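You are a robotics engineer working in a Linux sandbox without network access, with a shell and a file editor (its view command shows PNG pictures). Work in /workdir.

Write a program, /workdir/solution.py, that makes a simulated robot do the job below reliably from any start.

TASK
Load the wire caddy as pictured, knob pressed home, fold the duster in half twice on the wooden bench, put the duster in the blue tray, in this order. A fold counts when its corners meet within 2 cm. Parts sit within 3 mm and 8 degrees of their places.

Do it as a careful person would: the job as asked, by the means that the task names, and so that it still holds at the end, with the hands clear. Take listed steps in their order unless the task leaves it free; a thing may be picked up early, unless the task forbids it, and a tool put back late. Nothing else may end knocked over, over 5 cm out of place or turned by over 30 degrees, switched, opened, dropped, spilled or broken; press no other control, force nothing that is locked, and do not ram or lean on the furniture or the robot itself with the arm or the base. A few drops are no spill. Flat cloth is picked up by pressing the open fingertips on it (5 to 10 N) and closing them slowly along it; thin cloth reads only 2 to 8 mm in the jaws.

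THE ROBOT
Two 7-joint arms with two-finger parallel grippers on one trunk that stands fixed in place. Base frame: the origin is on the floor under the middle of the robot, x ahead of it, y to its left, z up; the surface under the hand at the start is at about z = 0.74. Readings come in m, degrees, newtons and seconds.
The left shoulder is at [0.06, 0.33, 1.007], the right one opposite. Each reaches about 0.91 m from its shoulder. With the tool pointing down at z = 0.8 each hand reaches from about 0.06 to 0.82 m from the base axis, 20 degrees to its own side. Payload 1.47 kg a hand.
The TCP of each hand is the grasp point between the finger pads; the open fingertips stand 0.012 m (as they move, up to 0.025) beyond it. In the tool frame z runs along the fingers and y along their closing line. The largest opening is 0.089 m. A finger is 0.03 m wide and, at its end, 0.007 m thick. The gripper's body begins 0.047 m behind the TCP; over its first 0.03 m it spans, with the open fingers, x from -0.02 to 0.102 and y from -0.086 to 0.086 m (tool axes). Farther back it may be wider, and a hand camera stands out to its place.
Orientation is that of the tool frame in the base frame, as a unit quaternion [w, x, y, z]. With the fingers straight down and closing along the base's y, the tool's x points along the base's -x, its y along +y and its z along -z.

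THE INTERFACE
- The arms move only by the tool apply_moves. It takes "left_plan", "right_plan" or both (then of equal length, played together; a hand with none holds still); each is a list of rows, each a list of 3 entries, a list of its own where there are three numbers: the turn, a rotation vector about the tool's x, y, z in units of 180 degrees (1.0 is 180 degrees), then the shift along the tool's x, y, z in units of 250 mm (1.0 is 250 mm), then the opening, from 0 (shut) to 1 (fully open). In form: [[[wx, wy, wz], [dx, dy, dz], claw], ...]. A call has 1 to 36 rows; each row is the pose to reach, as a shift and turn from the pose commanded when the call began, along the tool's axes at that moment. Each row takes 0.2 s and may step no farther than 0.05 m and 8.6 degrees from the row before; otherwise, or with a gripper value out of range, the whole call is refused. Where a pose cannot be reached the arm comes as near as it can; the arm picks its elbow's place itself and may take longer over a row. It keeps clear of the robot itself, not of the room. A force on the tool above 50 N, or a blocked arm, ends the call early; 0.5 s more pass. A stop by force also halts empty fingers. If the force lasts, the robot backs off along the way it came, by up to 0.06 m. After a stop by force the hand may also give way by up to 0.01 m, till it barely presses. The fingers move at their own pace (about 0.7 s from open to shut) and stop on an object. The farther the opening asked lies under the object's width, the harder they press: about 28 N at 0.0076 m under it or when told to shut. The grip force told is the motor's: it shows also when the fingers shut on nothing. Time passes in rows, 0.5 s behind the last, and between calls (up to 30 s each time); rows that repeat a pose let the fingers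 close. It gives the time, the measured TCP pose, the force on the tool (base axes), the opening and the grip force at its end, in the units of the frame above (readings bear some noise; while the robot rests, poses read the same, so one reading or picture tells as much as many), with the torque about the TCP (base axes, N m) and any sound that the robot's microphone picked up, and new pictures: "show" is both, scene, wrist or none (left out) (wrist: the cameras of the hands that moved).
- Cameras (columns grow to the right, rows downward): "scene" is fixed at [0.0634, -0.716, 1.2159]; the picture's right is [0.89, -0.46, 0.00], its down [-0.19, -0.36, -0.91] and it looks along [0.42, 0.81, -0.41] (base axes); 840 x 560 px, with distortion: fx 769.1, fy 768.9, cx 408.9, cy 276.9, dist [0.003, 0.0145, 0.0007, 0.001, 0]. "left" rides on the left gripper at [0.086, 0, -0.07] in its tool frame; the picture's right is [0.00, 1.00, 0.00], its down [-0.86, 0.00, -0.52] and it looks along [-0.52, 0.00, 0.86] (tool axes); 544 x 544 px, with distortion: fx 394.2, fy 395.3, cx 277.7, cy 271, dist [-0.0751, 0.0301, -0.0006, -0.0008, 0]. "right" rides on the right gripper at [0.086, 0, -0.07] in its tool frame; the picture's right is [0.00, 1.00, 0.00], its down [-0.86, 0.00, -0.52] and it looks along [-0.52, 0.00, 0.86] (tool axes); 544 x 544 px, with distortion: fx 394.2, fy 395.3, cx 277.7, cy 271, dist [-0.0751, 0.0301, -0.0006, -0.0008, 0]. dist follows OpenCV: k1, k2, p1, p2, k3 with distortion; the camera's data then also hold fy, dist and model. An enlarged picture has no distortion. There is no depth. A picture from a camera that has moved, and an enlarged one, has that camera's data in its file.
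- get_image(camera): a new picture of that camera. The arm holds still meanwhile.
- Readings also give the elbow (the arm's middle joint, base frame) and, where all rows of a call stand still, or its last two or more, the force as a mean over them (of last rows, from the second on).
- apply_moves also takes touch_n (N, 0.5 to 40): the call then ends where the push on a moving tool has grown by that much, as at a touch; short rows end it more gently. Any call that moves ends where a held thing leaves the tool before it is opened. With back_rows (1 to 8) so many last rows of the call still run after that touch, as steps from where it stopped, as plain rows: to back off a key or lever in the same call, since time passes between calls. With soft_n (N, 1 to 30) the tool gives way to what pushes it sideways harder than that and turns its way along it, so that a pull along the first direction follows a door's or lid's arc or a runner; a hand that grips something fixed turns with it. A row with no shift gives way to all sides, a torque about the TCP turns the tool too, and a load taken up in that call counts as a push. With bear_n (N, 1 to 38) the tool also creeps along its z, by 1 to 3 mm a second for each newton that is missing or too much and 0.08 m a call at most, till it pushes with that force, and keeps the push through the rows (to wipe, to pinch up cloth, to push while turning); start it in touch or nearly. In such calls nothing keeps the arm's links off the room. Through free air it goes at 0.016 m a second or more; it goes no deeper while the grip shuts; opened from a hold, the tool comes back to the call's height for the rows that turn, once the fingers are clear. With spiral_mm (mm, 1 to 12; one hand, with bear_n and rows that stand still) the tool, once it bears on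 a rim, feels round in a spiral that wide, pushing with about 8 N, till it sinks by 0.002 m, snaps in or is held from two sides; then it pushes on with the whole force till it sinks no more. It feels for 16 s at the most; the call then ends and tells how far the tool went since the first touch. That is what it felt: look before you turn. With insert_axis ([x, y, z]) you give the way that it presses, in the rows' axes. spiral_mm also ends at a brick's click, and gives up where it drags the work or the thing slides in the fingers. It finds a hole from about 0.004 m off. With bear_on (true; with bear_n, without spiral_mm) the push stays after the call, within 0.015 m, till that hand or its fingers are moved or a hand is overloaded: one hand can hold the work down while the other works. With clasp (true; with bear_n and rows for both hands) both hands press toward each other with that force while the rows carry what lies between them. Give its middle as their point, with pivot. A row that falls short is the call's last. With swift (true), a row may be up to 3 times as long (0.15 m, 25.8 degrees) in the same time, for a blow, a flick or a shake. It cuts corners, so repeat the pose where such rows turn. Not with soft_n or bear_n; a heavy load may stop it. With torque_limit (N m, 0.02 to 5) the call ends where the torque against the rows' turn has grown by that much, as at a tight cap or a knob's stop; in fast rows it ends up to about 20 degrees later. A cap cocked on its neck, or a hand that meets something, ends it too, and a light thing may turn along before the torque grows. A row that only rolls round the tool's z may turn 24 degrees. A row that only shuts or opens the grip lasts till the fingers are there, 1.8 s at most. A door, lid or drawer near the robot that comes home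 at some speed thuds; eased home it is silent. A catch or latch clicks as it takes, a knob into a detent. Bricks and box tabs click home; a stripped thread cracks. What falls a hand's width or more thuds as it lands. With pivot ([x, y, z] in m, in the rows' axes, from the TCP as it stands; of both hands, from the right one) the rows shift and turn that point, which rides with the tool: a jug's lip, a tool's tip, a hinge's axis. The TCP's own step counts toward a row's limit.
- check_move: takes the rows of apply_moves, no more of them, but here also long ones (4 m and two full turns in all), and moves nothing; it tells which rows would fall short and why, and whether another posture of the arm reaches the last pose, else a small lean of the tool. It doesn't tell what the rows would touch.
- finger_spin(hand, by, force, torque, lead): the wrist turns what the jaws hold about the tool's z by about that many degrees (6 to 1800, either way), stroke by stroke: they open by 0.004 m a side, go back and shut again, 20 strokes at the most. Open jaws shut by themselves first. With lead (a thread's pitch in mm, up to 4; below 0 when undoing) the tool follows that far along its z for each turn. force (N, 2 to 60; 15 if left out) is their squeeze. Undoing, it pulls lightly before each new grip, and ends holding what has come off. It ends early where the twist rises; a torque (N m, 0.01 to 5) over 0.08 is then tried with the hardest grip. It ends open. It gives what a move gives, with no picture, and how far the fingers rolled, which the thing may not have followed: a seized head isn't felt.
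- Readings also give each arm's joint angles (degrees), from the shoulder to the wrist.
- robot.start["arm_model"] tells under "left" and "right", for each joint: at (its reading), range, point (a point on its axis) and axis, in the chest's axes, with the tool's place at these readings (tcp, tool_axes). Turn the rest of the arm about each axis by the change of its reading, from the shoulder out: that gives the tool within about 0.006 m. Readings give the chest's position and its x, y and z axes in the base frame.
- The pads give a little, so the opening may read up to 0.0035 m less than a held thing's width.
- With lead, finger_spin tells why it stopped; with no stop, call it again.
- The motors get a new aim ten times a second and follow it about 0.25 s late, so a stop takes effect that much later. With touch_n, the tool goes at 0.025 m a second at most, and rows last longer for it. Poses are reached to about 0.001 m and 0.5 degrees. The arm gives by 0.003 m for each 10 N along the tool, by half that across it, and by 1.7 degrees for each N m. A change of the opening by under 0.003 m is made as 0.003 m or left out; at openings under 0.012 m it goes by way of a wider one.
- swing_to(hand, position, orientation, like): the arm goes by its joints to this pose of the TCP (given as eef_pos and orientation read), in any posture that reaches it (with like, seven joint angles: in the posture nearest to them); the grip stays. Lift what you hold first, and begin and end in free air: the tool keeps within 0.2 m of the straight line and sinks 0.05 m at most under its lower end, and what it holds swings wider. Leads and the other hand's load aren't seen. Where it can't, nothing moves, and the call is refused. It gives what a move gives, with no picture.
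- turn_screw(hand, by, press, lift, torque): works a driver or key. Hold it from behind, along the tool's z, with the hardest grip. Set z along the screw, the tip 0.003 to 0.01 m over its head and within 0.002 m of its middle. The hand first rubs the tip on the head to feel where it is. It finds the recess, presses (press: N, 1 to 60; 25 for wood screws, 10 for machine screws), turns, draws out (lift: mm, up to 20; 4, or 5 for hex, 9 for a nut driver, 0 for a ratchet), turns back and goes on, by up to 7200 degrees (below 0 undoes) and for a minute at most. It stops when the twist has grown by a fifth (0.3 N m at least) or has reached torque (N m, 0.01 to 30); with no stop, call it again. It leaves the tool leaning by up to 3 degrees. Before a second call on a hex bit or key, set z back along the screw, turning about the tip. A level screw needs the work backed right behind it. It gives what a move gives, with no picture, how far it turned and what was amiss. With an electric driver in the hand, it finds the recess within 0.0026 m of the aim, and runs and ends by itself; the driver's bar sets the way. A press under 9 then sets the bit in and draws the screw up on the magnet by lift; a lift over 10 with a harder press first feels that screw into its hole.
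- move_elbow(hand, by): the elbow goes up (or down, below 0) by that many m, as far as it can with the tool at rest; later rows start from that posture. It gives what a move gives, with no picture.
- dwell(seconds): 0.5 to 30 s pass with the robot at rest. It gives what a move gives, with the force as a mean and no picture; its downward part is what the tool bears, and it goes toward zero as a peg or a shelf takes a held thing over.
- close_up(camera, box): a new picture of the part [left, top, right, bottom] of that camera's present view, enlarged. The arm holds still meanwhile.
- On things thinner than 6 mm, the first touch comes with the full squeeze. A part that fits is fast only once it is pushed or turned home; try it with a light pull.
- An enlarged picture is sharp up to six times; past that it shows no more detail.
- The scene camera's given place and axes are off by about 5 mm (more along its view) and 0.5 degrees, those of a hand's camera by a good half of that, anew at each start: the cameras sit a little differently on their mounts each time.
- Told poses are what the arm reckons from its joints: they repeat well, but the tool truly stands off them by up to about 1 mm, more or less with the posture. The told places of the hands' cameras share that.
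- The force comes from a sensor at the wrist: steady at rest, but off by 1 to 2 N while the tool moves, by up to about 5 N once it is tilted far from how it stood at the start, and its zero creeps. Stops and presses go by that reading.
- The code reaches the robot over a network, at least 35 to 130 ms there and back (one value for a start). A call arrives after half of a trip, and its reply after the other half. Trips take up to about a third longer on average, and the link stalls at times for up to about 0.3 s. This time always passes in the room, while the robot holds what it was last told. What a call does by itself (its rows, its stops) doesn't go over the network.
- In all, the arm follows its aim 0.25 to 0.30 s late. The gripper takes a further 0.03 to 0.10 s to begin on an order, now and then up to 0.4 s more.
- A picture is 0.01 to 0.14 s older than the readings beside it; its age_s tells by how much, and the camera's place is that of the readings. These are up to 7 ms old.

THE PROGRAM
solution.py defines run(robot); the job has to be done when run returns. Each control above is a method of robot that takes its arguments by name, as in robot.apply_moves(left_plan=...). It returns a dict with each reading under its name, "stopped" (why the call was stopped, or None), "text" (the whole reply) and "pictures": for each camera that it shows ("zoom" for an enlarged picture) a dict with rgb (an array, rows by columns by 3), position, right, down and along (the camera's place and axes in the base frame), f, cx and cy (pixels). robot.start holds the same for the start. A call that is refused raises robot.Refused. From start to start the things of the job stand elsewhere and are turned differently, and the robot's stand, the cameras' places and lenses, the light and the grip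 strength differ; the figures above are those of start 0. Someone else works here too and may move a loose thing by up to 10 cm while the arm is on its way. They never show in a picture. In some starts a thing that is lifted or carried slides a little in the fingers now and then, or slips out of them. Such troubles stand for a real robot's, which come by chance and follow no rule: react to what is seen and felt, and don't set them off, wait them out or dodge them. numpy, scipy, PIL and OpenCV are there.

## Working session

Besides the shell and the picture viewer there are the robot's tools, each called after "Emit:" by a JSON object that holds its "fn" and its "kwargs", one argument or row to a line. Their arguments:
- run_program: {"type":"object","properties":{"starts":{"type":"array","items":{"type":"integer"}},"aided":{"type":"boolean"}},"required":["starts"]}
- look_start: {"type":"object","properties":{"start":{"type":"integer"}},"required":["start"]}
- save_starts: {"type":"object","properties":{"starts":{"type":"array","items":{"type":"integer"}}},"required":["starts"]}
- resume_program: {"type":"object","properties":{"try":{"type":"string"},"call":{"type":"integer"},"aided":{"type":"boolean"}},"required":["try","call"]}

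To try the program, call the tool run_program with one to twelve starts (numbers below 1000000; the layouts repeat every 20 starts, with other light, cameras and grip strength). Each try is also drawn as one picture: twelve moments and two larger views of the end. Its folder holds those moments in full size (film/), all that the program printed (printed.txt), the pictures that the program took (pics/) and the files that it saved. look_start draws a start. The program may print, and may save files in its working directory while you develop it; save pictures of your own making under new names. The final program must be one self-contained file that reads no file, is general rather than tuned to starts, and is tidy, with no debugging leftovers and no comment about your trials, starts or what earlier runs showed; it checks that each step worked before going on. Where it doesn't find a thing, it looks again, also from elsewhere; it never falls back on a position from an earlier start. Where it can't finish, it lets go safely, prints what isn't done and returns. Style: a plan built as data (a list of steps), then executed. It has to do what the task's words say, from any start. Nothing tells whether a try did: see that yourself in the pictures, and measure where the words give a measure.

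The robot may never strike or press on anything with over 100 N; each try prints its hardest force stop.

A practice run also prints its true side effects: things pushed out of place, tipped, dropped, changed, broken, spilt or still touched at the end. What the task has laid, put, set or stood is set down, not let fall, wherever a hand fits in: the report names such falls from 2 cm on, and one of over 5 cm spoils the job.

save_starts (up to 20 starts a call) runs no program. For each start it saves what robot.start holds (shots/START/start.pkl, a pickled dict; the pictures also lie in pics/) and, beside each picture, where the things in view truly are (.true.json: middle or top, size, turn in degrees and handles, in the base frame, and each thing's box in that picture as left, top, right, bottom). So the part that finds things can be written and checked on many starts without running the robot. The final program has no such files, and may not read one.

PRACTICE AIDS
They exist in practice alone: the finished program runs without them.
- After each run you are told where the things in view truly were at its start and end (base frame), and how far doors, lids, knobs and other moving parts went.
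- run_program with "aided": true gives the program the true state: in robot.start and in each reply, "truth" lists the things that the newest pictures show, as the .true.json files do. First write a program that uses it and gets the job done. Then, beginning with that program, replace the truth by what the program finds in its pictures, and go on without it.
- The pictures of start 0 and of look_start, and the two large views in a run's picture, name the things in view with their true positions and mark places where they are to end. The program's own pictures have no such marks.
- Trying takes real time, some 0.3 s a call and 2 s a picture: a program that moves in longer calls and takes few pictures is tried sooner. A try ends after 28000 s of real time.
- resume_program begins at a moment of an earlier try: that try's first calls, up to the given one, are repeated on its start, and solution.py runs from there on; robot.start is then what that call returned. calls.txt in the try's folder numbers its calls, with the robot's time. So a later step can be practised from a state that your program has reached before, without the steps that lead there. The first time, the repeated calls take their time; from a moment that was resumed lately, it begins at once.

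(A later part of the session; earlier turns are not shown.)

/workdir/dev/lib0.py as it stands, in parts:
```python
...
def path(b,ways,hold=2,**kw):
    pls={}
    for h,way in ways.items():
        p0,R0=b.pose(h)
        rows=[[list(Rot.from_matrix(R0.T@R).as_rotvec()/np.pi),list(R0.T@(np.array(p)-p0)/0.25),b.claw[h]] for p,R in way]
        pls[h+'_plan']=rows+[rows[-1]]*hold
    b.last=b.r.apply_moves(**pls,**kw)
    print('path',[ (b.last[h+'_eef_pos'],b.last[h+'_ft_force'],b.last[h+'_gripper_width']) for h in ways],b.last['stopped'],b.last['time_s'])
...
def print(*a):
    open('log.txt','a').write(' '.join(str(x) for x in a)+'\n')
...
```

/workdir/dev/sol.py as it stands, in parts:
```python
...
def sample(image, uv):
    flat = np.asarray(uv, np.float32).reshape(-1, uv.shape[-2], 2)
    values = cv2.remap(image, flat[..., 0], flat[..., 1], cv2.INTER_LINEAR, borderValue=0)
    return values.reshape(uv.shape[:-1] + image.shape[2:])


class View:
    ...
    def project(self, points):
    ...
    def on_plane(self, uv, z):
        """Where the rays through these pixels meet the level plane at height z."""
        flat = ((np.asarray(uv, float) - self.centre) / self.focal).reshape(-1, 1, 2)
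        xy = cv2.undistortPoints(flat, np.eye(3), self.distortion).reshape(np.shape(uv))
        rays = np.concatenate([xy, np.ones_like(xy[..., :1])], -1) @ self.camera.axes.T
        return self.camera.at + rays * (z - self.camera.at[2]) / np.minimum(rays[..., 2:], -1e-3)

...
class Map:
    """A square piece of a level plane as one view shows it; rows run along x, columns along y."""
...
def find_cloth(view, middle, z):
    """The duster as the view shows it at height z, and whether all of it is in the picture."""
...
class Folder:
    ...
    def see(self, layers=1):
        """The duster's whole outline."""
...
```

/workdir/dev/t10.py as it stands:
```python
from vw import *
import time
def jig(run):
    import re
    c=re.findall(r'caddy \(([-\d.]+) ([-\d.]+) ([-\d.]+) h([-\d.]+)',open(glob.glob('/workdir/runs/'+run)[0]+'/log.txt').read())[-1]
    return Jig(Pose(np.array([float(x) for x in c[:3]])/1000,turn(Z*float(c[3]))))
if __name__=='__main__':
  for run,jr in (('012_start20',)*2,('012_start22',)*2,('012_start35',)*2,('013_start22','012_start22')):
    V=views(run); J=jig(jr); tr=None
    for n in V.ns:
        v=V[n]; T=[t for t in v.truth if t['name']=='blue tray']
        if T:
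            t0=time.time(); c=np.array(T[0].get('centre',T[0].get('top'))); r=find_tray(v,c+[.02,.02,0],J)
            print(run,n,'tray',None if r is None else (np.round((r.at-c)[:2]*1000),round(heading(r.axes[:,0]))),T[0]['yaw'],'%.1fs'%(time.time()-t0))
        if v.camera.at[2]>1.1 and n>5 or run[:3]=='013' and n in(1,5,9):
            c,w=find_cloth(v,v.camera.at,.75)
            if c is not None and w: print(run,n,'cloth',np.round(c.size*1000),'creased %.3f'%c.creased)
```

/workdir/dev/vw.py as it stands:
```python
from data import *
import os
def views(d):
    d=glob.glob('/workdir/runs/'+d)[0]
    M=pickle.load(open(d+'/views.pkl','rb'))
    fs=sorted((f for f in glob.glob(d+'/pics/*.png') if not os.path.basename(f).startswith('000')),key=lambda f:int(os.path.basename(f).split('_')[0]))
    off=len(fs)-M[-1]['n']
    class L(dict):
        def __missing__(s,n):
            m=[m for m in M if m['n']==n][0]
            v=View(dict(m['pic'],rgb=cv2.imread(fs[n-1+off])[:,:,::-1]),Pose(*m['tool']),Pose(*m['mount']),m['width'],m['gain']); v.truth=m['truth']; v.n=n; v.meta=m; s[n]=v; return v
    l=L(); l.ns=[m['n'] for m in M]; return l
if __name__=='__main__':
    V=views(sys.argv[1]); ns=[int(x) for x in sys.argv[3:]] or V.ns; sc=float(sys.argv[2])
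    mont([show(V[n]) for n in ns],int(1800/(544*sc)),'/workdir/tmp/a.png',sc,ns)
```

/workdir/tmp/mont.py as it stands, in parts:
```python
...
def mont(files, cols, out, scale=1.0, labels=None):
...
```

Emit:
{"fn": "run_program", "kwargs": {
  "starts": [68,69,76,70,67,60,63,64],
  "aided": true
}}

```text
start 68: the program ran to its end; ended at 187 s after 84 calls; force stops 0; side effects: none; picture: runs/018_start68/film.png
truly, at the start (base frame, m): wire reel middle [0.434, 0.523, 0.763], turned 167.0 degrees; wire reel middle [0.458, 0.361, 0.763], turned -90.0 degrees; wire reel middle [0.361, 0.521, 0.763], turned -57.0 degrees; wire reel middle [0.417, 0.437, 0.763], turned 59.0 degrees; wire reel middle [0.351, 0.323, 0.763], turned -3.0 degrees; wire reel middle [0.346, 0.447, 0.763], turned 24.0 degrees; top bar middle [0.519, 0.467, 0.758], turned -90.0 degrees; knob middle [0.499, 0.3, 0.75], turned 0.0 degrees; duster middle [0.51, 0.151, 0.758], its own corners [[0.45, 0.165, 0.743], [0.492, 0.083, 0.743], [0.603, 0.069, 0.743], [0.531, 0.3, 0.746]], 44% lying open; wooden bench top [0.695, 0.165, 0.74], turned -90.0 degrees; blue tray top [0.442, -0.215, 0.744], turned -101.0 degrees; wire caddy board middle [0.49, 0.445, 0.748], turned -90.0 degrees; wire caddy middle [0.595, 0.445, 0.793], turned -90.0 degrees; red plug middle [0.569, 0.626, 0.746], turned -1.0 degrees; red plug middle [0.611, 0.626, 0.746], turned -179.0 degrees; wire caddy leaflet middle [0.756, 0.18, 0.873], turned -89.0 degrees
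truly, at the end (base frame, m): wire reel middle [0.434, 0.523, 0.763], turned 167.0 degrees; wire reel middle [0.458, 0.361, 0.763], turned -90.0 degrees; wire reel middle [0.361, 0.521, 0.763], turned -57.0 degrees; wire reel middle [0.351, 0.323, 0.763], turned -3.0 degrees; wire reel middle [0.346, 0.447, 0.763], turned 24.0 degrees; top bar middle [0.519, 0.467, 0.758], turned -90.0 degrees; knob middle [0.499, 0.3, 0.75], turned 0.0 degrees; duster middle [0.426, 0.026, 0.758], its own corners [[0.427, 0.007, 0.744], [0.395, -0.058, 0.743], [0.427, -0.039, 0.773], [0.428, -0.015, 0.743]], 27% lying open; wooden bench top [0.695, 0.165, 0.74], turned -90.0 degrees; blue tray top [0.442, -0.215, 0.744], turned -101.0 degrees; blue tray middle [0.442, -0.215, 0.752], turned -101.0 degrees; wire caddy board middle [0.49, 0.445, 0.748], turned -90.0 degrees; wire caddy middle [0.595, 0.445, 0.793], turned -90.0 degrees; wire caddy leaflet middle [0.756, 0.18, 0.873], turned -89.0 degrees; red plug middle [0.569, 0.626, 0.746], turned -1.0 degrees
Stopped, because the hands were stopped (stopped in row 8 (left hand): the held thing left the tool; the commanded pose is now the measured one). Not done: again; note.

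start 69: the program ran to its end; ended at 174 s after 69 calls; force stops 0; side effects: none; picture: runs/018_start69/film.png
truly, at the start (base frame, m): wire reel middle [0.437, 0.402, 0.763], turned -177.0 degrees; wire reel middle [0.458, 0.211, 0.763], turned -90.0 degrees; wire reel middle [0.366, 0.177, 0.763], turned 5.0 degrees; wire reel middle [0.458, 0.295, 0.763], turned -90.0 degrees; wire reel middle [0.523, 0.179, 0.763], turned 102.0 degrees; wire reel middle [0.33, 0.297, 0.76], turned 25.0 degrees; top bar middle [0.519, 0.317, 0.758], turned -90.0 degrees; knob middle [0.505, 0.422, 0.759], turned 176.0 degrees; duster middle [0.51, 0.001, 0.758], its own corners [[0.45, 0.015, 0.743], [0.492, -0.067, 0.743], [0.603, -0.081, 0.743], [0.531, 0.15, 0.746]], 44% lying open; wooden bench top [0.695, 0.015, 0.74], turned -90.0 degrees; blue tray top [0.436, -0.348, 0.744], turned -90.0 degrees; wire caddy board middle [0.49, 0.295, 0.748], turned -90.0 degrees; wire caddy middle [0.595, 0.295, 0.793], turned -90.0 degrees; blue tray middle [0.436, -0.348, 0.752], turned -90.0 degrees; red plug middle [0.569, 0.476, 0.746], turned -1.0 degrees; wire caddy leaflet middle [0.773, -0.01, 0.873], turned -90.0 degrees
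truly, at the end (base frame, m): wire reel middle [0.437, 0.402, 0.763], turned -177.0 degrees; wire reel middle [0.458, 0.211, 0.763], turned -90.0 degrees; wire reel middle [0.366, 0.177, 0.763], turned 5.0 degrees; wire reel middle [0.458, 0.295, 0.763], turned -90.0 degrees; wire reel middle [0.523, 0.179, 0.763], turned 102.0 degrees; wire reel middle [0.33, 0.297, 0.76], turned 25.0 degrees; top bar middle [0.519, 0.317, 0.758], turned -90.0 degrees; duster middle [0.47, -0.037, 0.746], its own corners [[0.373, 0.095, 0.743], [0.363, -0.169, 0.743], [0.6, -0.166, 0.747], [0.6, 0.091, 0.749]], 90% lying open; wooden bench top [0.695, 0.015, 0.74], turned -90.0 degrees; wire caddy leaflet middle [0.773, -0.01, 0.873], turned -90.0 degrees; wire caddy middle [0.595, 0.295, 0.793], turned -90.0 degrees; wire caddy board middle [0.49, 0.295, 0.748], turned -90.0 degrees; blue tray middle [0.436, -0.348, 0.752], turned -90.0 degrees; green plug middle [0.799, -0.446, 0.746], turned -180.0 degrees; green plug middle [0.841, -0.446, 0.746], turned 0.0 degrees; black plug middle [0.644, 0.476, 0.746], turned -1.0 degrees
Stopped, because the duster does not lie flat. Not done: duster spread flat; duster folded once; duster folded twice; note; again; note.

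start 76: the program ran to its end; ended at 188 s after 90 calls; force stops 0; side effects: none; picture: runs/018_start76/film.png
truly, at the start (base frame, m): wire reel middle [0.413, 0.399, 0.763], turned 27.0 degrees; wire reel middle [0.408, 0.211, 0.763], turned -90.0 degrees; wire reel middle [0.296, 0.421, 0.763], turned 31.0 degrees; wire reel middle [0.408, 0.295, 0.763], turned -90.0 degrees; wire reel middle [0.299, 0.178, 0.763], turned 179.0 degrees; wire reel middle [0.304, 0.275, 0.763], turned 57.0 degrees; top bar middle [0.469, 0.317, 0.758], turned -90.0 degrees; knob middle [0.469, 0.187, 0.759], turned -90.0 degrees; duster middle [0.46, 0.001, 0.758], its own corners [[0.4, 0.015, 0.743], [0.442, -0.067, 0.743], [0.553, -0.081, 0.743], [0.481, 0.15, 0.746]], 44% lying open; wooden bench top [0.645, 0.015, 0.74], turned -90.0 degrees; red plug middle [0.519, 0.476, 0.746], turned -1.0 degrees; red plug middle [0.561, 0.476, 0.746], turned -179.0 degrees; black plug middle [0.594, 0.476, 0.746], turned -1.0 degrees; wire caddy middle [0.545, 0.295, 0.793], turned -90.0 degrees; red lead middle [0.54, 0.558, 0.743]; wire caddy board middle [0.44, 0.295, 0.748], turned -90.0 degrees
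truly, at the end (base frame, m): wire reel middle [0.413, 0.399, 0.763], turned 27.0 degrees; wire reel middle [0.408, 0.211, 0.763], turned -90.0 degrees; wire reel middle [0.299, 0.178, 0.763], turned 179.0 degrees; top bar middle [0.469, 0.317, 0.758], turned -90.0 degrees; knob middle [0.469, 0.187, 0.759], turned -90.0 degrees; duster middle [0.416, -0.018, 0.753], its own corners [[0.394, 0.118, 0.764], [0.362, -0.059, 0.743], [0.318, -0.097, 0.744], [0.418, 0.115, 0.775]], 41% lying open; wooden bench top [0.645, 0.015, 0.74], turned -90.0 degrees; blue tray top [0.404, -0.377, 0.744], turned -90.0 degrees; wire caddy board middle [0.44, 0.295, 0.748], turned -90.0 degrees; wire caddy middle [0.545, 0.295, 0.793], turned -90.0 degrees; wire caddy leaflet middle [0.717, 0.006, 0.873], turned -91.0 degrees; blue tray middle [0.404, -0.377, 0.752], turned -90.0 degrees; red plug middle [0.519, 0.476, 0.746], turned -1.0 degrees; red plug middle [0.561, 0.476, 0.746], turned -179.0 degrees; black plug middle [0.594, 0.476, 0.746], turned -1.0 degrees; black plug middle [0.636, 0.476, 0.746], turned -179.0 degrees
Stopped, because the duster is no longer where it was. Not done: again; note.

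start 70: the program ran to its end; ended at 163 s after 67 calls; force stops 0; side effects: none; picture: runs/018_start70/film.png
truly, at the start (base frame, m): wire reel middle [0.359, 0.479, 0.763], turned 134.0 degrees; wire reel middle [0.41, 0.25, 0.76], turned -88.0 degrees; wire reel middle [0.279, 0.477, 0.759], turned 161.0 degrees; wire reel middle [0.408, 0.395, 0.763], turned -90.0 degrees; wire reel middle [0.341, 0.263, 0.763], turned -77.0 degrees; wire reel middle [0.293, 0.404, 0.763], turned -11.0 degrees; top bar middle [0.469, 0.417, 0.758], turned -90.0 degrees; knob middle [0.407, 0.343, 0.759], turned -69.0 degrees; duster middle [0.457, 0.132, 0.758], its own corners [[0.397, 0.146, 0.743], [0.443, 0.068, 0.743], [0.548, 0.046, 0.746], [0.481, 0.271, 0.769]], 46% lying open; wooden bench top [0.645, 0.115, 0.74], turned -90.0 degrees; blue tray top [0.382, -0.254, 0.744], turned -88.0 degrees; wire caddy leaflet middle [0.714, 0.115, 0.873], turned -91.0 degrees; wire caddy board middle [0.44, 0.395, 0.748], turned -90.0 degrees; red plug middle [0.519, 0.576, 0.746], turned -1.0 degrees; red plug middle [0.561, 0.576, 0.746], turned -179.0 degrees; wire caddy middle [0.545, 0.395, 0.793], turned -90.0 degrees
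truly, at the end (base frame, m): wire reel middle [0.359, 0.479, 0.763], turned 134.0 degrees; wire reel middle [0.409, 0.268, 0.763], turned -91.0 degrees; wire reel middle [0.279, 0.477, 0.759], turned 161.0 degrees; wire reel middle [0.408, 0.395, 0.763], turned -90.0 degrees; wire reel middle [0.341, 0.263, 0.763], turned -78.0 degrees; wire reel middle [0.293, 0.404, 0.763], turned -11.0 degrees; top bar middle [0.469, 0.417, 0.758], turned -90.0 degrees; knob middle [0.407, 0.343, 0.759], turned -69.0 degrees; duster middle [0.459, 0.026, 0.748], its own corners [[0.524, 0.087, 0.748], [0.523, -0.134, 0.746], [0.561, 0.121, 0.743], [0.3, 0.115, 0.753]], 58% lying open; wooden bench top [0.645, 0.115, 0.74], turned -90.0 degrees; blue tray top [0.382, -0.254, 0.744], turned -88.0 degrees; wire caddy leaflet middle [0.714, 0.115, 0.873], turned -91.0 degrees; wire caddy middle [0.545, 0.395, 0.793], turned -90.0 degrees; wire caddy board middle [0.44, 0.395, 0.748], turned -90.0 degrees; blue tray middle [0.382, -0.254, 0.752], turned -88.0 degrees; red plug middle [0.519, 0.576, 0.746], turned -1.0 degrees
Stopped, because the hands were stopped (stopped in row 25 (right hand): the arm was blocked; the commanded pose is now the measured one). Not done: duster spread flat; duster folded once; duster folded twice; note; again; note.

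start 67: the program ran to its end; ended at 91 s after 43 calls; force stops 0; side effects: none; picture: runs/018_start67/film.png
truly, at the start (base frame, m): wire reel middle [0.558, 0.529, 0.763], turned -90.0 degrees; wire reel middle [0.646, 0.299, 0.759], turned 176.0 degrees; wire reel middle [0.429, 0.582, 0.759], turned -40.0 degrees; wire reel middle [0.558, 0.445, 0.763], turned -90.0 degrees; wire reel middle [0.468, 0.299, 0.759], turned 143.0 degrees; wire reel middle [0.449, 0.454, 0.763], turned 35.0 degrees; top bar middle [0.619, 0.467, 0.758], turned -90.0 degrees; knob middle [0.529, 0.287, 0.75], turned 170.0 degrees; duster middle [0.61, 0.151, 0.758], its own corners [[0.55, 0.165, 0.743], [0.592, 0.083, 0.743], [0.704, 0.068, 0.743], [0.627, 0.282, 0.762]], 44% lying open; wooden bench top [0.795, 0.165, 0.74], turned -90.0 degrees; blue tray top [0.544, -0.212, 0.744], turned -94.0 degrees; blue tray middle [0.544, -0.212, 0.752], turned -94.0 degrees; wire caddy board middle [0.59, 0.445, 0.748], turned -90.0 degrees; wire caddy middle [0.695, 0.445, 0.793], turned -90.0 degrees; red plug middle [0.669, 0.626, 0.746], turned -1.0 degrees; red plug middle [0.711, 0.626, 0.746], turned -179.0 degrees
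truly, at the end (base frame, m): wire reel middle [0.558, 0.529, 0.763], turned -90.0 degrees; wire reel middle [0.646, 0.299, 0.759], turned 176.0 degrees; wire reel middle [0.429, 0.582, 0.759], turned -40.0 degrees; wire reel middle [0.558, 0.445, 0.763], turned -90.0 degrees; wire reel middle [0.468, 0.299, 0.759], turned 143.0 degrees; wire reel middle [0.449, 0.454, 0.763], turned 35.0 degrees; top bar middle [0.619, 0.467, 0.758], turned -90.0 degrees; knob middle [0.529, 0.287, 0.75], turned 170.0 degrees; duster middle [0.54, 0.134, 0.754], its own corners [[0.42, 0.146, 0.748], [0.587, -0.003, 0.747], [0.617, 0.056, 0.743], [0.577, 0.267, 0.785]], 44% lying open; wooden bench top [0.795, 0.165, 0.74], turned -90.0 degrees; blue tray top [0.544, -0.212, 0.744], turned -94.0 degrees; wire caddy board middle [0.59, 0.445, 0.748], turned -90.0 degrees; wire caddy middle [0.695, 0.445, 0.793], turned -90.0 degrees; wire caddy leaflet middle [0.859, 0.175, 0.873], turned -92.0 degrees; blue tray middle [0.544, -0.212, 0.752], turned -94.0 degrees; red plug middle [0.669, 0.626, 0.746], turned -1.0 degrees
Stopped, because the duster is no longer where it was. Not done: duster spread flat; duster folded once; duster folded twice; note; again; note.

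start 60: the program ran to its end; ended at 289 s after 125 calls; force stops 0; side effects: none; picture: runs/018_start60/film.png
truly, at the start (base frame, m): wire reel middle [0.408, 0.529, 0.763], turned -90.0 degrees; wire reel middle [0.424, 0.344, 0.763], turned -171.0 degrees; wire reel middle [0.281, 0.517, 0.76], turned -162.0 degrees; wire reel middle [0.398, 0.469, 0.763], turned -6.0 degrees; wire reel middle [0.321, 0.338, 0.763], turned 103.0 degrees; wire reel middle [0.328, 0.445, 0.763], turned -90.0 degrees; top bar middle [0.469, 0.467, 0.758], turned -90.0 degrees; knob middle [0.355, 0.397, 0.759], turned -98.0 degrees; duster middle [0.46, 0.151, 0.758], its own corners [[0.4, 0.165, 0.743], [0.442, 0.083, 0.743], [0.553, 0.069, 0.743], [0.481, 0.3, 0.746]], 44% lying open; wooden bench top [0.645, 0.165, 0.74], turned -90.0 degrees; blue tray top [0.39, -0.197, 0.744], turned -88.0 degrees; wire caddy board middle [0.44, 0.445, 0.748], turned -90.0 degrees; wire caddy middle [0.545, 0.445, 0.793], turned -90.0 degrees; red plug middle [0.519, 0.626, 0.746], turned -1.0 degrees; blue tray middle [0.39, -0.197, 0.752], turned -88.0 degrees; red plug middle [0.561, 0.626, 0.746], turned -179.0 degrees
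truly, at the end (base frame, m): wire reel middle [0.408, 0.529, 0.763], turned -90.0 degrees; wire reel middle [0.424, 0.344, 0.763], turned -171.0 degrees; wire reel middle [0.281, 0.517, 0.76], turned -162.0 degrees; wire reel middle [0.398, 0.469, 0.763], turned -6.0 degrees; wire reel middle [0.321, 0.338, 0.763], turned 103.0 degrees; wire reel middle [0.328, 0.445, 0.763], turned -90.0 degrees; top bar middle [0.469, 0.467, 0.758], turned -90.0 degrees; knob middle [0.355, 0.397, 0.759], turned -98.0 degrees; duster middle [0.488, 0.075, 0.753], its own corners [[0.42, 0.01, 0.77], [0.514, 0.247, 0.743], [0.514, 0.011, 0.748], [0.42, -0.061, 0.745]], 37% lying open; wooden bench top [0.645, 0.165, 0.74], turned -90.0 degrees; blue tray top [0.39, -0.197, 0.744], turned -88.0 degrees; wire caddy leaflet middle [0.725, 0.152, 0.873], turned -89.0 degrees; wire caddy middle [0.545, 0.445, 0.793], turned -90.0 degrees; wire caddy board middle [0.44, 0.445, 0.748], turned -90.0 degrees; blue tray middle [0.39, -0.197, 0.752], turned -88.0 degrees; green plug middle [0.749, -0.295, 0.746], turned -180.0 degrees
Stopped, because the duster does not lie flat. Not done: again; note.

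start 63: the program ran to its end; ended at 266 s after 122 calls; force stops 0; side effects: none; picture: runs/018_start63/film.png
truly, at the start (base frame, m): wire reel middle [0.463, 0.492, 0.763], turned 175.0 degrees; wire reel middle [0.508, 0.311, 0.763], turned -90.0 degrees; wire reel middle [0.379, 0.516, 0.759], turned 121.0 degrees; wire reel middle [0.508, 0.395, 0.763], turned -90.0 degrees; wire reel middle [0.432, 0.283, 0.763], turned -178.0 degrees; wire reel middle [0.381, 0.372, 0.76], turned 90.0 degrees; top bar middle [0.569, 0.417, 0.758], turned -90.0 degrees; knob middle [0.381, 0.433, 0.75], turned -89.0 degrees; duster middle [0.56, 0.101, 0.758], its own corners [[0.5, 0.115, 0.743], [0.542, 0.033, 0.743], [0.653, 0.019, 0.743], [0.581, 0.25, 0.746]], 44% lying open; wooden bench top [0.745, 0.115, 0.74], turned -90.0 degrees; blue tray top [0.481, -0.267, 0.744], turned -93.0 degrees; wire caddy board middle [0.54, 0.395, 0.748], turned -90.0 degrees; wire caddy middle [0.645, 0.395, 0.793], turned -90.0 degrees; red plug middle [0.619, 0.576, 0.746], turned -1.0 degrees
truly, at the end (base frame, m): wire reel middle [0.463, 0.492, 0.763], turned 175.0 degrees; wire reel middle [0.508, 0.311, 0.763], turned -90.0 degrees; wire reel middle [0.379, 0.516, 0.759], turned 121.0 degrees; wire reel middle [0.508, 0.395, 0.763], turned -90.0 degrees; top bar middle [0.569, 0.417, 0.758], turned -90.0 degrees; knob middle [0.381, 0.433, 0.75], turned -89.0 degrees; duster middle [0.578, 0.057, 0.751], its own corners [[0.641, 0.172, 0.76], [0.642, -0.077, 0.743], [0.649, 0.031, 0.743], [0.636, 0.158, 0.77]], 42% lying open; wooden bench top [0.745, 0.115, 0.74], turned -90.0 degrees; blue tray top [0.481, -0.267, 0.744], turned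 -93.0 degrees; wire caddy leaflet middle [0.825, 0.081, 0.873], turned -87.0 degrees; wire caddy middle [0.645, 0.395, 0.793], turned -90.0 degrees; wire caddy board middle [0.54, 0.395, 0.748], turned -90.0 degrees; blue tray middle [0.481, -0.267, 0.752], turned -93.0 degrees; green plug middle [0.849, -0.345, 0.746], turned -180.0 degrees; green plug middle [0.891, -0.345, 0.746], turned 0.0 degrees; white plug middle [0.919, -0.345, 0.746], turned -180.0 degrees
Stopped, because the duster does not lie flat. Not done: again; note.

start 64: the program ran to its end; ended at 168 s after 73 calls; force stops 0; side effects: none; picture: runs/018_start64/film.png
truly, at the start (base frame, m): wire reel middle [0.436, 0.418, 0.763], turned -5.0 degrees; wire reel middle [0.477, 0.221, 0.763], turned -101.0 degrees; wire reel middle [0.347, 0.419, 0.763], turned 162.0 degrees; wire reel middle [0.458, 0.345, 0.763], turned -90.0 degrees; wire reel middle [0.354, 0.275, 0.763], turned 32.0 degrees; wire reel middle [0.378, 0.345, 0.763], turned -90.0 degrees; top bar middle [0.528, 0.438, 0.758], turned 96.0 degrees; knob middle [0.37, 0.19, 0.75], turned -174.0 degrees; duster middle [0.51, 0.051, 0.758], its own corners [[0.45, 0.065, 0.743], [0.492, -0.017, 0.743], [0.603, -0.031, 0.743], [0.531, 0.2, 0.746]], 44% lying open; wooden bench top [0.695, 0.065, 0.74], turned -90.0 degrees; blue tray top [0.434, -0.298, 0.744], turned -89.0 degrees; wire caddy leaflet middle [0.771, 0.066, 0.873], turned -89.0 degrees; red plug middle [0.569, 0.526, 0.746], turned -1.0 degrees; wire caddy board middle [0.49, 0.345, 0.748], turned -90.0 degrees; blue tray middle [0.434, -0.298, 0.752], turned -89.0 degrees; red plug middle [0.611, 0.526, 0.746], turned -179.0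 degrees
truly, at the end (base frame, m): wire reel middle [0.477, 0.221, 0.763], turned -101.0 degrees; wire reel middle [0.347, 0.419, 0.763], turned 162.0 degrees; wire reel middle [0.354, 0.275, 0.763], turned 32.0 degrees; wire reel middle [0.378, 0.345, 0.763], turned -90.0 degrees; top bar middle [0.528, 0.438, 0.758], turned 96.0 degrees; knob middle [0.37, 0.19, 0.75], turned -174.0 degrees; duster middle [0.471, 0.016, 0.745], its own corners [[0.37, 0.149, 0.743], [0.367, -0.116, 0.743], [0.602, -0.114, 0.747], [0.604, 0.143, 0.748]], 92% lying open; wooden bench top [0.695, 0.065, 0.74], turned -90.0 degrees; blue tray top [0.434, -0.298, 0.744], turned -89.0 degrees; wire caddy leaflet middle [0.771, 0.066, 0.873], turned -89.0 degrees; wire caddy middle [0.595, 0.345, 0.793], turned -90.0 degrees; wire caddy board middle [0.49, 0.345, 0.748], turned -90.0 degrees; blue tray middle [0.434, -0.298, 0.752], turned -89.0 degrees; red plug middle [0.569, 0.526, 0.746], turned -1.0 degrees; red plug middle [0.611, 0.526, 0.746], turned -179.0 degrees; black plug middle [0.644, 0.526, 0.746], turned -1.0 degrees
Stopped, because the duster does not lie flat. Not done: duster spread flat; duster folded once; duster folded twice; note; again; note.
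```

```bash
cd /workdir/dev; cat > sm.py <<'E'
import sys,glob,re
# compact story of the duster part
for d in sorted(sum((glob.glob('/workdir/runs/'+p) for p in sys.argv[1].split(',')),[])):
    print('##',d.split('/')[-1]); L=open(d+'/log.txt').read().split('\n'); last=''; out=''
    for i,l in enumerate(L):
        m=re.search(r' V(\d+) (\w)\w+ TRUE (\[\[.*\]\])',l)
        if m:
            last='V%s %s'%(m[1],m[3].replace(', ',',').replace('],[',' ').strip('[]'))
            if 'hang' in sys.argv and max(int(x) for x in re.findall(r'(\d+)\]',m[3]))>900: out+=' HANG '+last
        if re.search(r' see ',l) and '->' in l:
            if out: print('     ',out); out=''
            print('  ',l[:6],last,re.sub(r' +',' ',re.search(r'size.*?\]',l)[0]),l[l.index('area'):])
        elif 'VARIANT' in l: print('  ',l[7:])
        elif ' fg ' in l and ('bear_n' in l and 'w4' not in l[-30:] or 'scoop' in L[i+1]): out+=' w'+'/'.join(re.findall(r'w([\d.]+)',l))
        elif re.search(r' (lay_out|shake_out|fold_once|fold_twice|put_in_tray|check_tray|drag|unfold) ->',l): out+=' '+l.split()[1]
        elif 'FAILED' in l or 'CRASH' in l: out+=' '+l[7:110]
    print('     ',out)
E
python3 sm.py '018*' hang
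```

```text
## 018_start60
   VARIANT {'bite': 0.046}
     26.4 V7 400,165,743 442,83,743 553,69,743 481,300,746 size [191. 244.] area 0.0321 cr 0.092
       w8.2/6.6 HANG V10 225,235,788 275,9,789 252,-10,1036 250,235,1032 lay_out
     65.6 V11 324,241,743 323,-17,743 551,-13,747 547,241,748 size [253. 283.] area 0.0656 cr 0.000
       w7.0/6.6 HANG V14 245,264,796 260,5,786 252,-6,1042 251,238,1042 lay_out
    102.7 V15 286,254,743 290,-14,743 553,-11,746 551,246,749 size [272. 274.] area 0.0719 cr 0.000
    102.7 V16 286,254,743 290,-14,743 553,-11,746 551,246,749 size [272. 274.] area 0.0721 cr 0.000
       w6.2/6.6 fold_once
    137.0 V21 287,253,743 292,-15,743 289,-14,749 284,246,748 size [140. 274.] area 0.0371 cr 0.000
       w58.9 w9.7 fold_twice
    161.0 V24 288,-7,764 289,-6,743 286,-5,748 288,-19,759 size [139. 143.] area 0.0189 cr 0.000
    162.5 V25 288,-7,764 289,-6,743 286,-5,748 288,-19,759 size [143. 147.] area 0.0199 cr 0.000
       w8.2 HANG V27 412,-78,1130 345,-167,921 415,-96,1122 420,-87,1123 shake_out
    188.6 V28 402,291,751 305,61,762 410,256,763 414,281,764 size [139. 257.] area 0.0257 cr 0.117
       w8.6/7.0 HANG V31 251,232,1034 252,-4,1046 312,186,889 254,237,1036 lay_out
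    227.0 V32 520,237,750 551,-5,760 435,189,743 531,247,745 size [155. 260.] area 0.0268 cr 0.012
       w12.1 HANG V34 349,-57,936 407,-91,1105 417,-126,911 458,-105,797 shake_out
    257.7 V35 362,120,743 412,295,751 386,67,743 475,-39,743 size [172. 324.] area 0.0335 cr 0.000
       w6.6/9.4 HANG V38 235,21,930 250,240,1014 252,18,1015 236,-32,896 lay_out !! FAILED Setback('the duster does not lie flat')
## 018_start63
   VARIANT {'bite': 0.054, 'force': 5}
     25.8 V7 500,115,743 542,33,743 653,19,743 581,250,746 size [191. 243.] area 0.0321 cr 0.092
       w7.8/7.8 HANG V10 327,161,785 388,-48,819 362,-72,1016 351,177,1029 lay_out
     63.6 V11 430,163,743 454,-50,744 666,-72,746 648,184,749 size [272. 269.] area 0.0665 cr 0.000
       w4.4/6.7 HANG V14 363,186,785 351,-74,788 351,-72,1037 352,171,1044 lay_out
    101.8 V15 387,191,743 385,-76,743 648,-75,746 651,181,750 size [272. 273.] area 0.0722 cr 0.000
    101.8 V16 387,191,743 385,-76,743 648,-75,746 651,181,750 size [272. 273.] area 0.0723 cr 0.000
       w7.8/6.7 fold_once
    135.2 V21 389,190,743 390,-77,743 389,-73,749 390,187,749 size [138. 274.] area 0.0367 cr 0.000
       w63.6 w9.2 fold_twice
    159.5 V24 387,-56,765 390,-76,743 389,-72,749 393,-77,766 size [139. 147.] area 0.0192 cr 0.000
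    159.5 V25 387,-56,765 390,-76,743 389,-72,749 393,-77,766 size [142. 150.] area 0.0200 cr 0.000
       w7.0 HANG V27 501,-124,1140 463,-50,894 445,-51,922 514,-154,1119 shake_out
    187.8 V28 492,233,754 473,83,743 417,77,744 510,227,766 size [138. 262.] area 0.0259 cr 0.021
       w8.5 HANG V30 509,-168,882 562,-173,1011 439,-132,1040 472,-138,888 shake_out
    215.3 V31 477,-23,752 605,97,762 425,126,743 451,17,743 size [172. 215.] area 0.0258 cr 0.099
       w3.7 HANG V33 541,-168,1126 622,-164,924 623,-128,970 473,-194,1119 shake_out
    241.2 V34 568,205,757 597,-8,743 591,117,743 563,194,772 size [161. 246.] area 0.0273 cr 0.025
       w4.4/5.9 HANG V37 352,171,1036 353,-74,1028 448,38,844 351,162,1043 lay_out !! FAILED Setback('the duster does not lie flat')
## 018_start64
   VARIANT {'bite': 0.054, 'force': 5}
     25.8 V7 450,65,743 492,-17,743 603,-31,743 531,200,746 size [191. 244.] area 0.0319 cr 0.089
       HANG V10 288,129,787 340,-85,794 303,-110,1038 300,139,1032 lay_out
     60.2 V11 386,139,743 346,-118,745 599,-115,747 598,140,749 size [268. 272.] area 0.0674 cr 0.000
       HANG V14 274,155,789 310,-108,787 307,-109,1039 302,138,1040 lay_out
     97.0 V16 357,153,743 357,-113,743 601,-113,747 602,144,749 size [255. 284.] area 0.0675 cr 0.000
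       HANG V20 301,148,784 314,-113,788 308,-110,1036 302,133,1049 lay_out
    135.2 V23 367,151,743 366,-114,743 601,-113,747 604,144,748 size [258. 285.] area 0.0679 cr 0.000
       HANG V26 306,149,786 316,-111,788 309,-111,1036 304,133,1050 lay_out !! FAILED Setback('the duster does not lie flat')
## 018_start67
   VARIANT {'bite': 0.054, 'force': 5}
     25.3 V7 550,165,743 592,83,743 704,68,743 627,282,762 size [189. 238.] area 0.0314 cr 0.108
       w12.4 HANG V9 499,-97,995 566,-142,1090 601,-119,958 511,-100,882 shake_out
     54.3 V10 457,134,751 610,199,759 620,96,754 500,27,743 size [174. 250.] area 0.0287 cr 0.092
       w6.5 HANG V12 496,-157,943 565,-52,803 584,-57,905 568,-108,1107 shake_out
     84.6 V13 420,146,748 587,-3,747 617,56,743 577,267,785 size [192. 293.] area 0.0329 cr 0.072
       !! FAILED Setback('the duster is no longer where it was')
## 018_start68
   VARIANT {'bite': 0.046}
     26.3 V7 450,165,743 492,83,743 603,69,743 531,300,746 size [191. 243.] area 0.0318 cr 0.103
       w8.4/6.3 HANG V10 277,236,790 330,-10,788 304,-19,1037 303,233,1030 lay_out
     66.3 V11 337,248,743 337,-20,743 599,-19,747 603,237,744 size [274. 272.] area 0.0717 cr 0.000
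     66.3 V12 337,248,743 337,-20,743 599,-19,747 603,237,744 size [272. 272.] area 0.0717 cr 0.000
       w6.3/6.0 fold_once
    100.6 V17 339,248,743 339,-20,743 334,-17,749 336,243,751 size [139. 272.] area 0.0365 cr 0.000
       w57.9 w8.7 fold_twice
    123.9 V20 335,-3,761 338,-16,743 334,-13,748 337,-21,758 size [137. 146.] area 0.0188 cr 0.000
    123.9 V21 335,-3,761 338,-16,743 334,-13,748 337,-21,758 size [141. 148.] area 0.0197 cr 0.000
       w7.2 HANG V23 454,-78,1134 399,-23,885 367,-22,919 465,-97,1119 shake_out
    150.4 V24 449,275,744 401,100,743 338,72,743 461,267,764 size [145. 258.] area 0.0329 cr 0.000
       w8.1/6.9 !! FAILED Setback('the hands were stopped (stopped in row 8 (left hand): the held thing left the tool; 
## 018_start69
   VARIANT {'bite': 0.046}
     30.0 V7 450,15,743 492,-67,743 603,-81,743 531,150,746 size [191. 244.] area 0.0320 cr 0.096
       w5.9/7.7 HANG V10 299,78,784 343,-151,794 304,-158,1041 301,87,1028 lay_out
     68.3 V11 377,91,743 340,-170,743 601,-161,748 596,97,748 size [271. 276.] area 0.0695 cr 0.000
       w6.6/6.3 HANG V14 298,98,784 314,-163,788 308,-157,1042 302,81,1046 lay_out
    105.6 V15 369,98,743 372,-166,743 604,-165,747 604,92,749 size [255. 287.] area 0.0672 cr 0.000
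       w7.3/6.6 HANG V18 297,95,784 317,-160,789 307,-159,1037 301,84,1040 lay_out
    143.3 V19 371,97,743 364,-169,743 603,-164,747 601,92,749 size [255. 287.] area 0.0670 cr 0.000
       w6.6/6.6 HANG V22 297,95,783 312,-161,786 307,-158,1039 302,85,1039 lay_out !! FAILED Setback('the duster does not lie flat')
## 018_start70
   VARIANT {'bite': 0.046}
     25.1 V7 397,146,743 443,68,743 548,46,746 481,271,769 size [186. 244.] area 0.0331 cr 0.088
       w12.1 HANG V9 385,-174,1013 393,-178,1093 465,-157,947 334,-98,891 shake_out
     51.8 V10 382,84,791 420,148,771 445,39,793 339,7,743 size [144. 211.] area 0.0243 cr 0.185
       w5.9/8.2 HANG V13 252,38,1029 282,141,995 291,97,853 252,-68,1026 lay_out
     91.2 V14 542,42,760 582,199,743 362,102,743 537,-70,763 size [232. 259.] area 0.0346 cr 0.131
       w8.2 HANG V16 457,-113,913 389,-171,788 458,-190,908 420,-137,1117 shake_out
    122.2 V17 433,30,748 353,-92,750 509,22,743 420,236,757 size [180. 335.] area 0.0348 cr 0.041
       w7.0/5.9 HANG V20 194,15,953 235,-17,1019 254,166,1038 219,130,799 !! FAILED Setback('the hands were stopped (stopped in row 25 (right hand): the arm was blocked; the com
## 018_start76
   VARIANT {'bite': 0.046}
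     26.1 V7 400,15,743 442,-67,743 553,-81,743 481,150,746 size [191. 244.] area 0.0320 cr 0.100
       w8.1/6.8 HANG V10 253,66,781 266,-153,789 251,-174,1038 249,73,1031 lay_out
     63.5 V11 316,78,746 328,-173,743 551,-178,747 542,77,747 size [260. 274.] area 0.0641 cr 0.018
       HANG V14 225,87,789 240,-176,787 256,-174,1040 253,69,1049 lay_out
     98.4 V15 316,85,746 307,-183,743 563,-185,745 576,75,749 size [271. 274.] area 0.0716 cr 0.000
     98.4 V16 316,85,746 307,-183,743 563,-185,745 576,75,749 size [271. 274.] area 0.0717 cr 0.000
       fold_once
    131.5 V21 315,84,743 307,-183,743 305,-175,748 316,84,749 size [138. 275.] area 0.0369 cr 0.000
       w57.6 w8.5 fold_twice
    155.0 V24 301,-156,764 306,-177,743 305,-170,749 305,-177,764 size [140. 145.] area 0.0191 cr 0.000
    155.0 V25 301,-156,764 306,-177,743 305,-170,749 305,-177,764 size [144. 148.] area 0.0201 cr 0.000
       w8.5 HANG V27 404,-229,1139 373,-206,882 331,-228,905 421,-259,1120 shake_out
    182.3 V28 394,118,764 362,-59,743 318,-97,744 418,115,775 size [145. 268.] area 0.0308 cr 0.000
       !! FAILED Setback('the duster is no longer where it was')
```

```bash
cd /workdir/dev; cat > pv.py <<'E'
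from t10 import *
import re,sys
# montage of the see() views: pv.py runs [first view regex]
ims=[];labs=[]
for d in sorted(sum((glob.glob('/workdir/runs/'+p) for p in sys.argv[1].split(',')),[])):
    run=os.path.basename(d); V=views(run); L=open(d+'/log.txt').read().split('\n'); on=len(sys.argv)<3; prev=None
    for i,l in enumerate(L):
        if not on and re.search(sys.argv[2],l): on=True
        if on and ' see ' in l and '-> Cloth' in l:
            n=int(re.search(r' V(\d+)',L[i-1])[1]); v=V[n]; c=np.array([t for t in v.truth if t['name']=='duster'][0]['own_corners'])
            if prev is not None and abs(c-prev).max()<0.002: continue
            prev=c
            cl=find_cloth(v,c.mean(0),.75)[0]
            h=0.1 if cl.size.max()<0.17 else 0.19
            P=Map(v,cl.frame.at,h,0.75,h/125)
            im=np.uint8(np.clip(sample(v.rgb,P.uv)[...,::-1],0,255)).copy()
            for p in c:
                q=v.on_plane(v.project(p),0.75); cv2.circle(im,tuple(np.int32((q[:2]-P.origin)/P.cell)[::-1].tolist()),2,(0,0,255),-1)
            ims.append(np.ascontiguousarray(im[::-1,::-1][:250,:250])); labs.append(f'{run[-2:]} V{n}')
mont(ims,7,'/workdir/tmp/a.png',1,labs)
E
python3 pv.py '018_start6[0378],018_start7[06]' 'STEP again|shake_out ->'; tail -12 /workdir/runs/018_start70/log.txt | cut -c1-260; grep -B3 -A3 "corner_grip" /workdir/runs/018_start67/log.txt | head -20 | cut -c1-200
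```

```text
 150.5      OFF right <252.8 -43.1 1055.0 y90 l0.0,0.0> [43.3 -26.1 10.2 126.5 5 78.4 141.8] 
 150.5      OFF left <252.8 164.9 1055.0 y-90 l0.0,0.0> [-37.3 -71.5 37.3 134.8 38.1 108.3 79.8] 
 150.5   V20 right TRUE [[194, 15, 953], [235, -17, 1019], [254, 166, 1038], [219, 130, 799]] 0.15 1.045
 156.9    mv r <521.7 -36.8 787.4 y92 l1.7,-0.1> F[0.2, 8.4, 3.9] w4.3 l <525.5 154.9 776.4 y-91 l-1.7,0.4> F[0.6, -8.7, 0.9] w3.9  stopped in row 25 (right hand): the arm was blocked; the commanded pose is now the measure
 156.9 !! lay_out SETBACK the hands were stopped (stopped in row 25 (right hand): the arm was blocked; the commanded pose is now the measured one)
 157.8    mv l <525.5 154.8 776.5 y-91 l-1.7,0.4> F[0.7, -8.6, 1.0] w3.9 r <521.7 -36.7 787.7 y92 l1.6,-0.1> F[0.1, 8.2, 3.4] w4.3  
 160.5    fg l <525.3 152.8 777.0 y-91 l-1.9,0.4> F[-0.1, 0.7, 0.4] w35.9 r <521.5 -34.0 790.0 y92 l1.9,-0.1> F[0.8, 0.0, 1.7] w35.9  
 162.8    mv l <525.6 161.1 898.2 y-91 l-1.2,0.4> F[-0.3, 0.6, 0.3] w35.9 r <522.9 -44.0 893.8 y91 l1.1,0.3> F[0.2, -0.2, 0.0] w35.9  
 162.8      OFF left <525.7 154.4 900.0 y-91 l-1.9,0.4> [-89.2 -51.8 90.5 113.3 55.2 76.3 71] 
 162.8      OFF right <521.4 -35.7 900.0 y92 l1.9,-0.1> [31.1 17.9 0.3 106.6 1.1 55.2 119.5] 
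 162.8 !! FAILED Setback('the hands were stopped (stopped in row 25 (right hand): the arm was blocked; the commanded pose is now the measured one)')
 162.8 === END real 677
  25.3   V7 left TRUE [[550, 165, 743], [592, 83, 743], [704, 68, 743], [627, 282, 762]] 0.44 0.801
  25.3 see -> Cloth (624.1 166.1 0.0 h19.0 l0.0,0.0) size [189. 238.] sides [109. 145. 203. 159.] area 0.0314 cr 0.108
  25.3 is_block Cloth (624.1 166.1 0.0 h19.0 l0.0,0.0) size [189. 238.] sides [109. 145. 203. 159.] area 0.0314 cr 0.108 [0.269 0.269] -> False
  25.3 corner_grip right -> None
  25.3 corner_grip right -> None
  25.3 corner_grip left -> None
  25.3 corner_grip left -> None
  28.6    mv l <580.5 92.2 830.6 y145 l3.7,-2.5> F[0.0, 0.0, 0.3] w40.0  
  28.6   V8 left TRUE [[550, 165, 743], [592, 83, 743], [704, 68, 743], [627, 282, 762]] 0.44 0.801
  28.6 shows_in V8 -> True
--
  84.6   V13 left TRUE [[420, 146, 748], [587, -3, 747], [617, 56, 743], [577, 267, 785]] 0.44 0.785
  84.6 see -> Cloth (516.4 137.1 0.0 h4.6 l0.0,0.0) size [192. 293.] sides [ 93.  93. 291.  66.] area 0.0329 cr 0.072
  84.6 is_block Cloth (516.4 137.1 0.0 h4.6 l0.0,0.0) size [192. 293.] sides [ 93.  93. 291.  66.] area 0.0329 cr 0.072 [0.269 0.269] -> False
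  84.6 corner_grip right -> [<602.2 78.6 770.9 y117 l-1.8,3.6> [-0.8918, -0.4525, 0.0] 0.024]
  84.6 corner_grip left -> [<583.9 265.1 770.9 y-56 l-2.2,3.3> [-0.8327, -0.5537, -0.0] 0.024]
  90.9    mv r <602.7 79.2 832.5 y117 l-1.6,3.4> F[-0.2, 0.3, -0.1] w40.3 l <583.7 265.4 829.9 y-57 l-2.4,3.5> F[0.2, 0.1, 0.3] w39.6  
  90.9   V14 right TRUE [[420, 146, 748], [587, -3, 747], [617, 56, 743], [577, 267, 785]] 0.44 0.785
  90.9 shows_in V14 -> True
```

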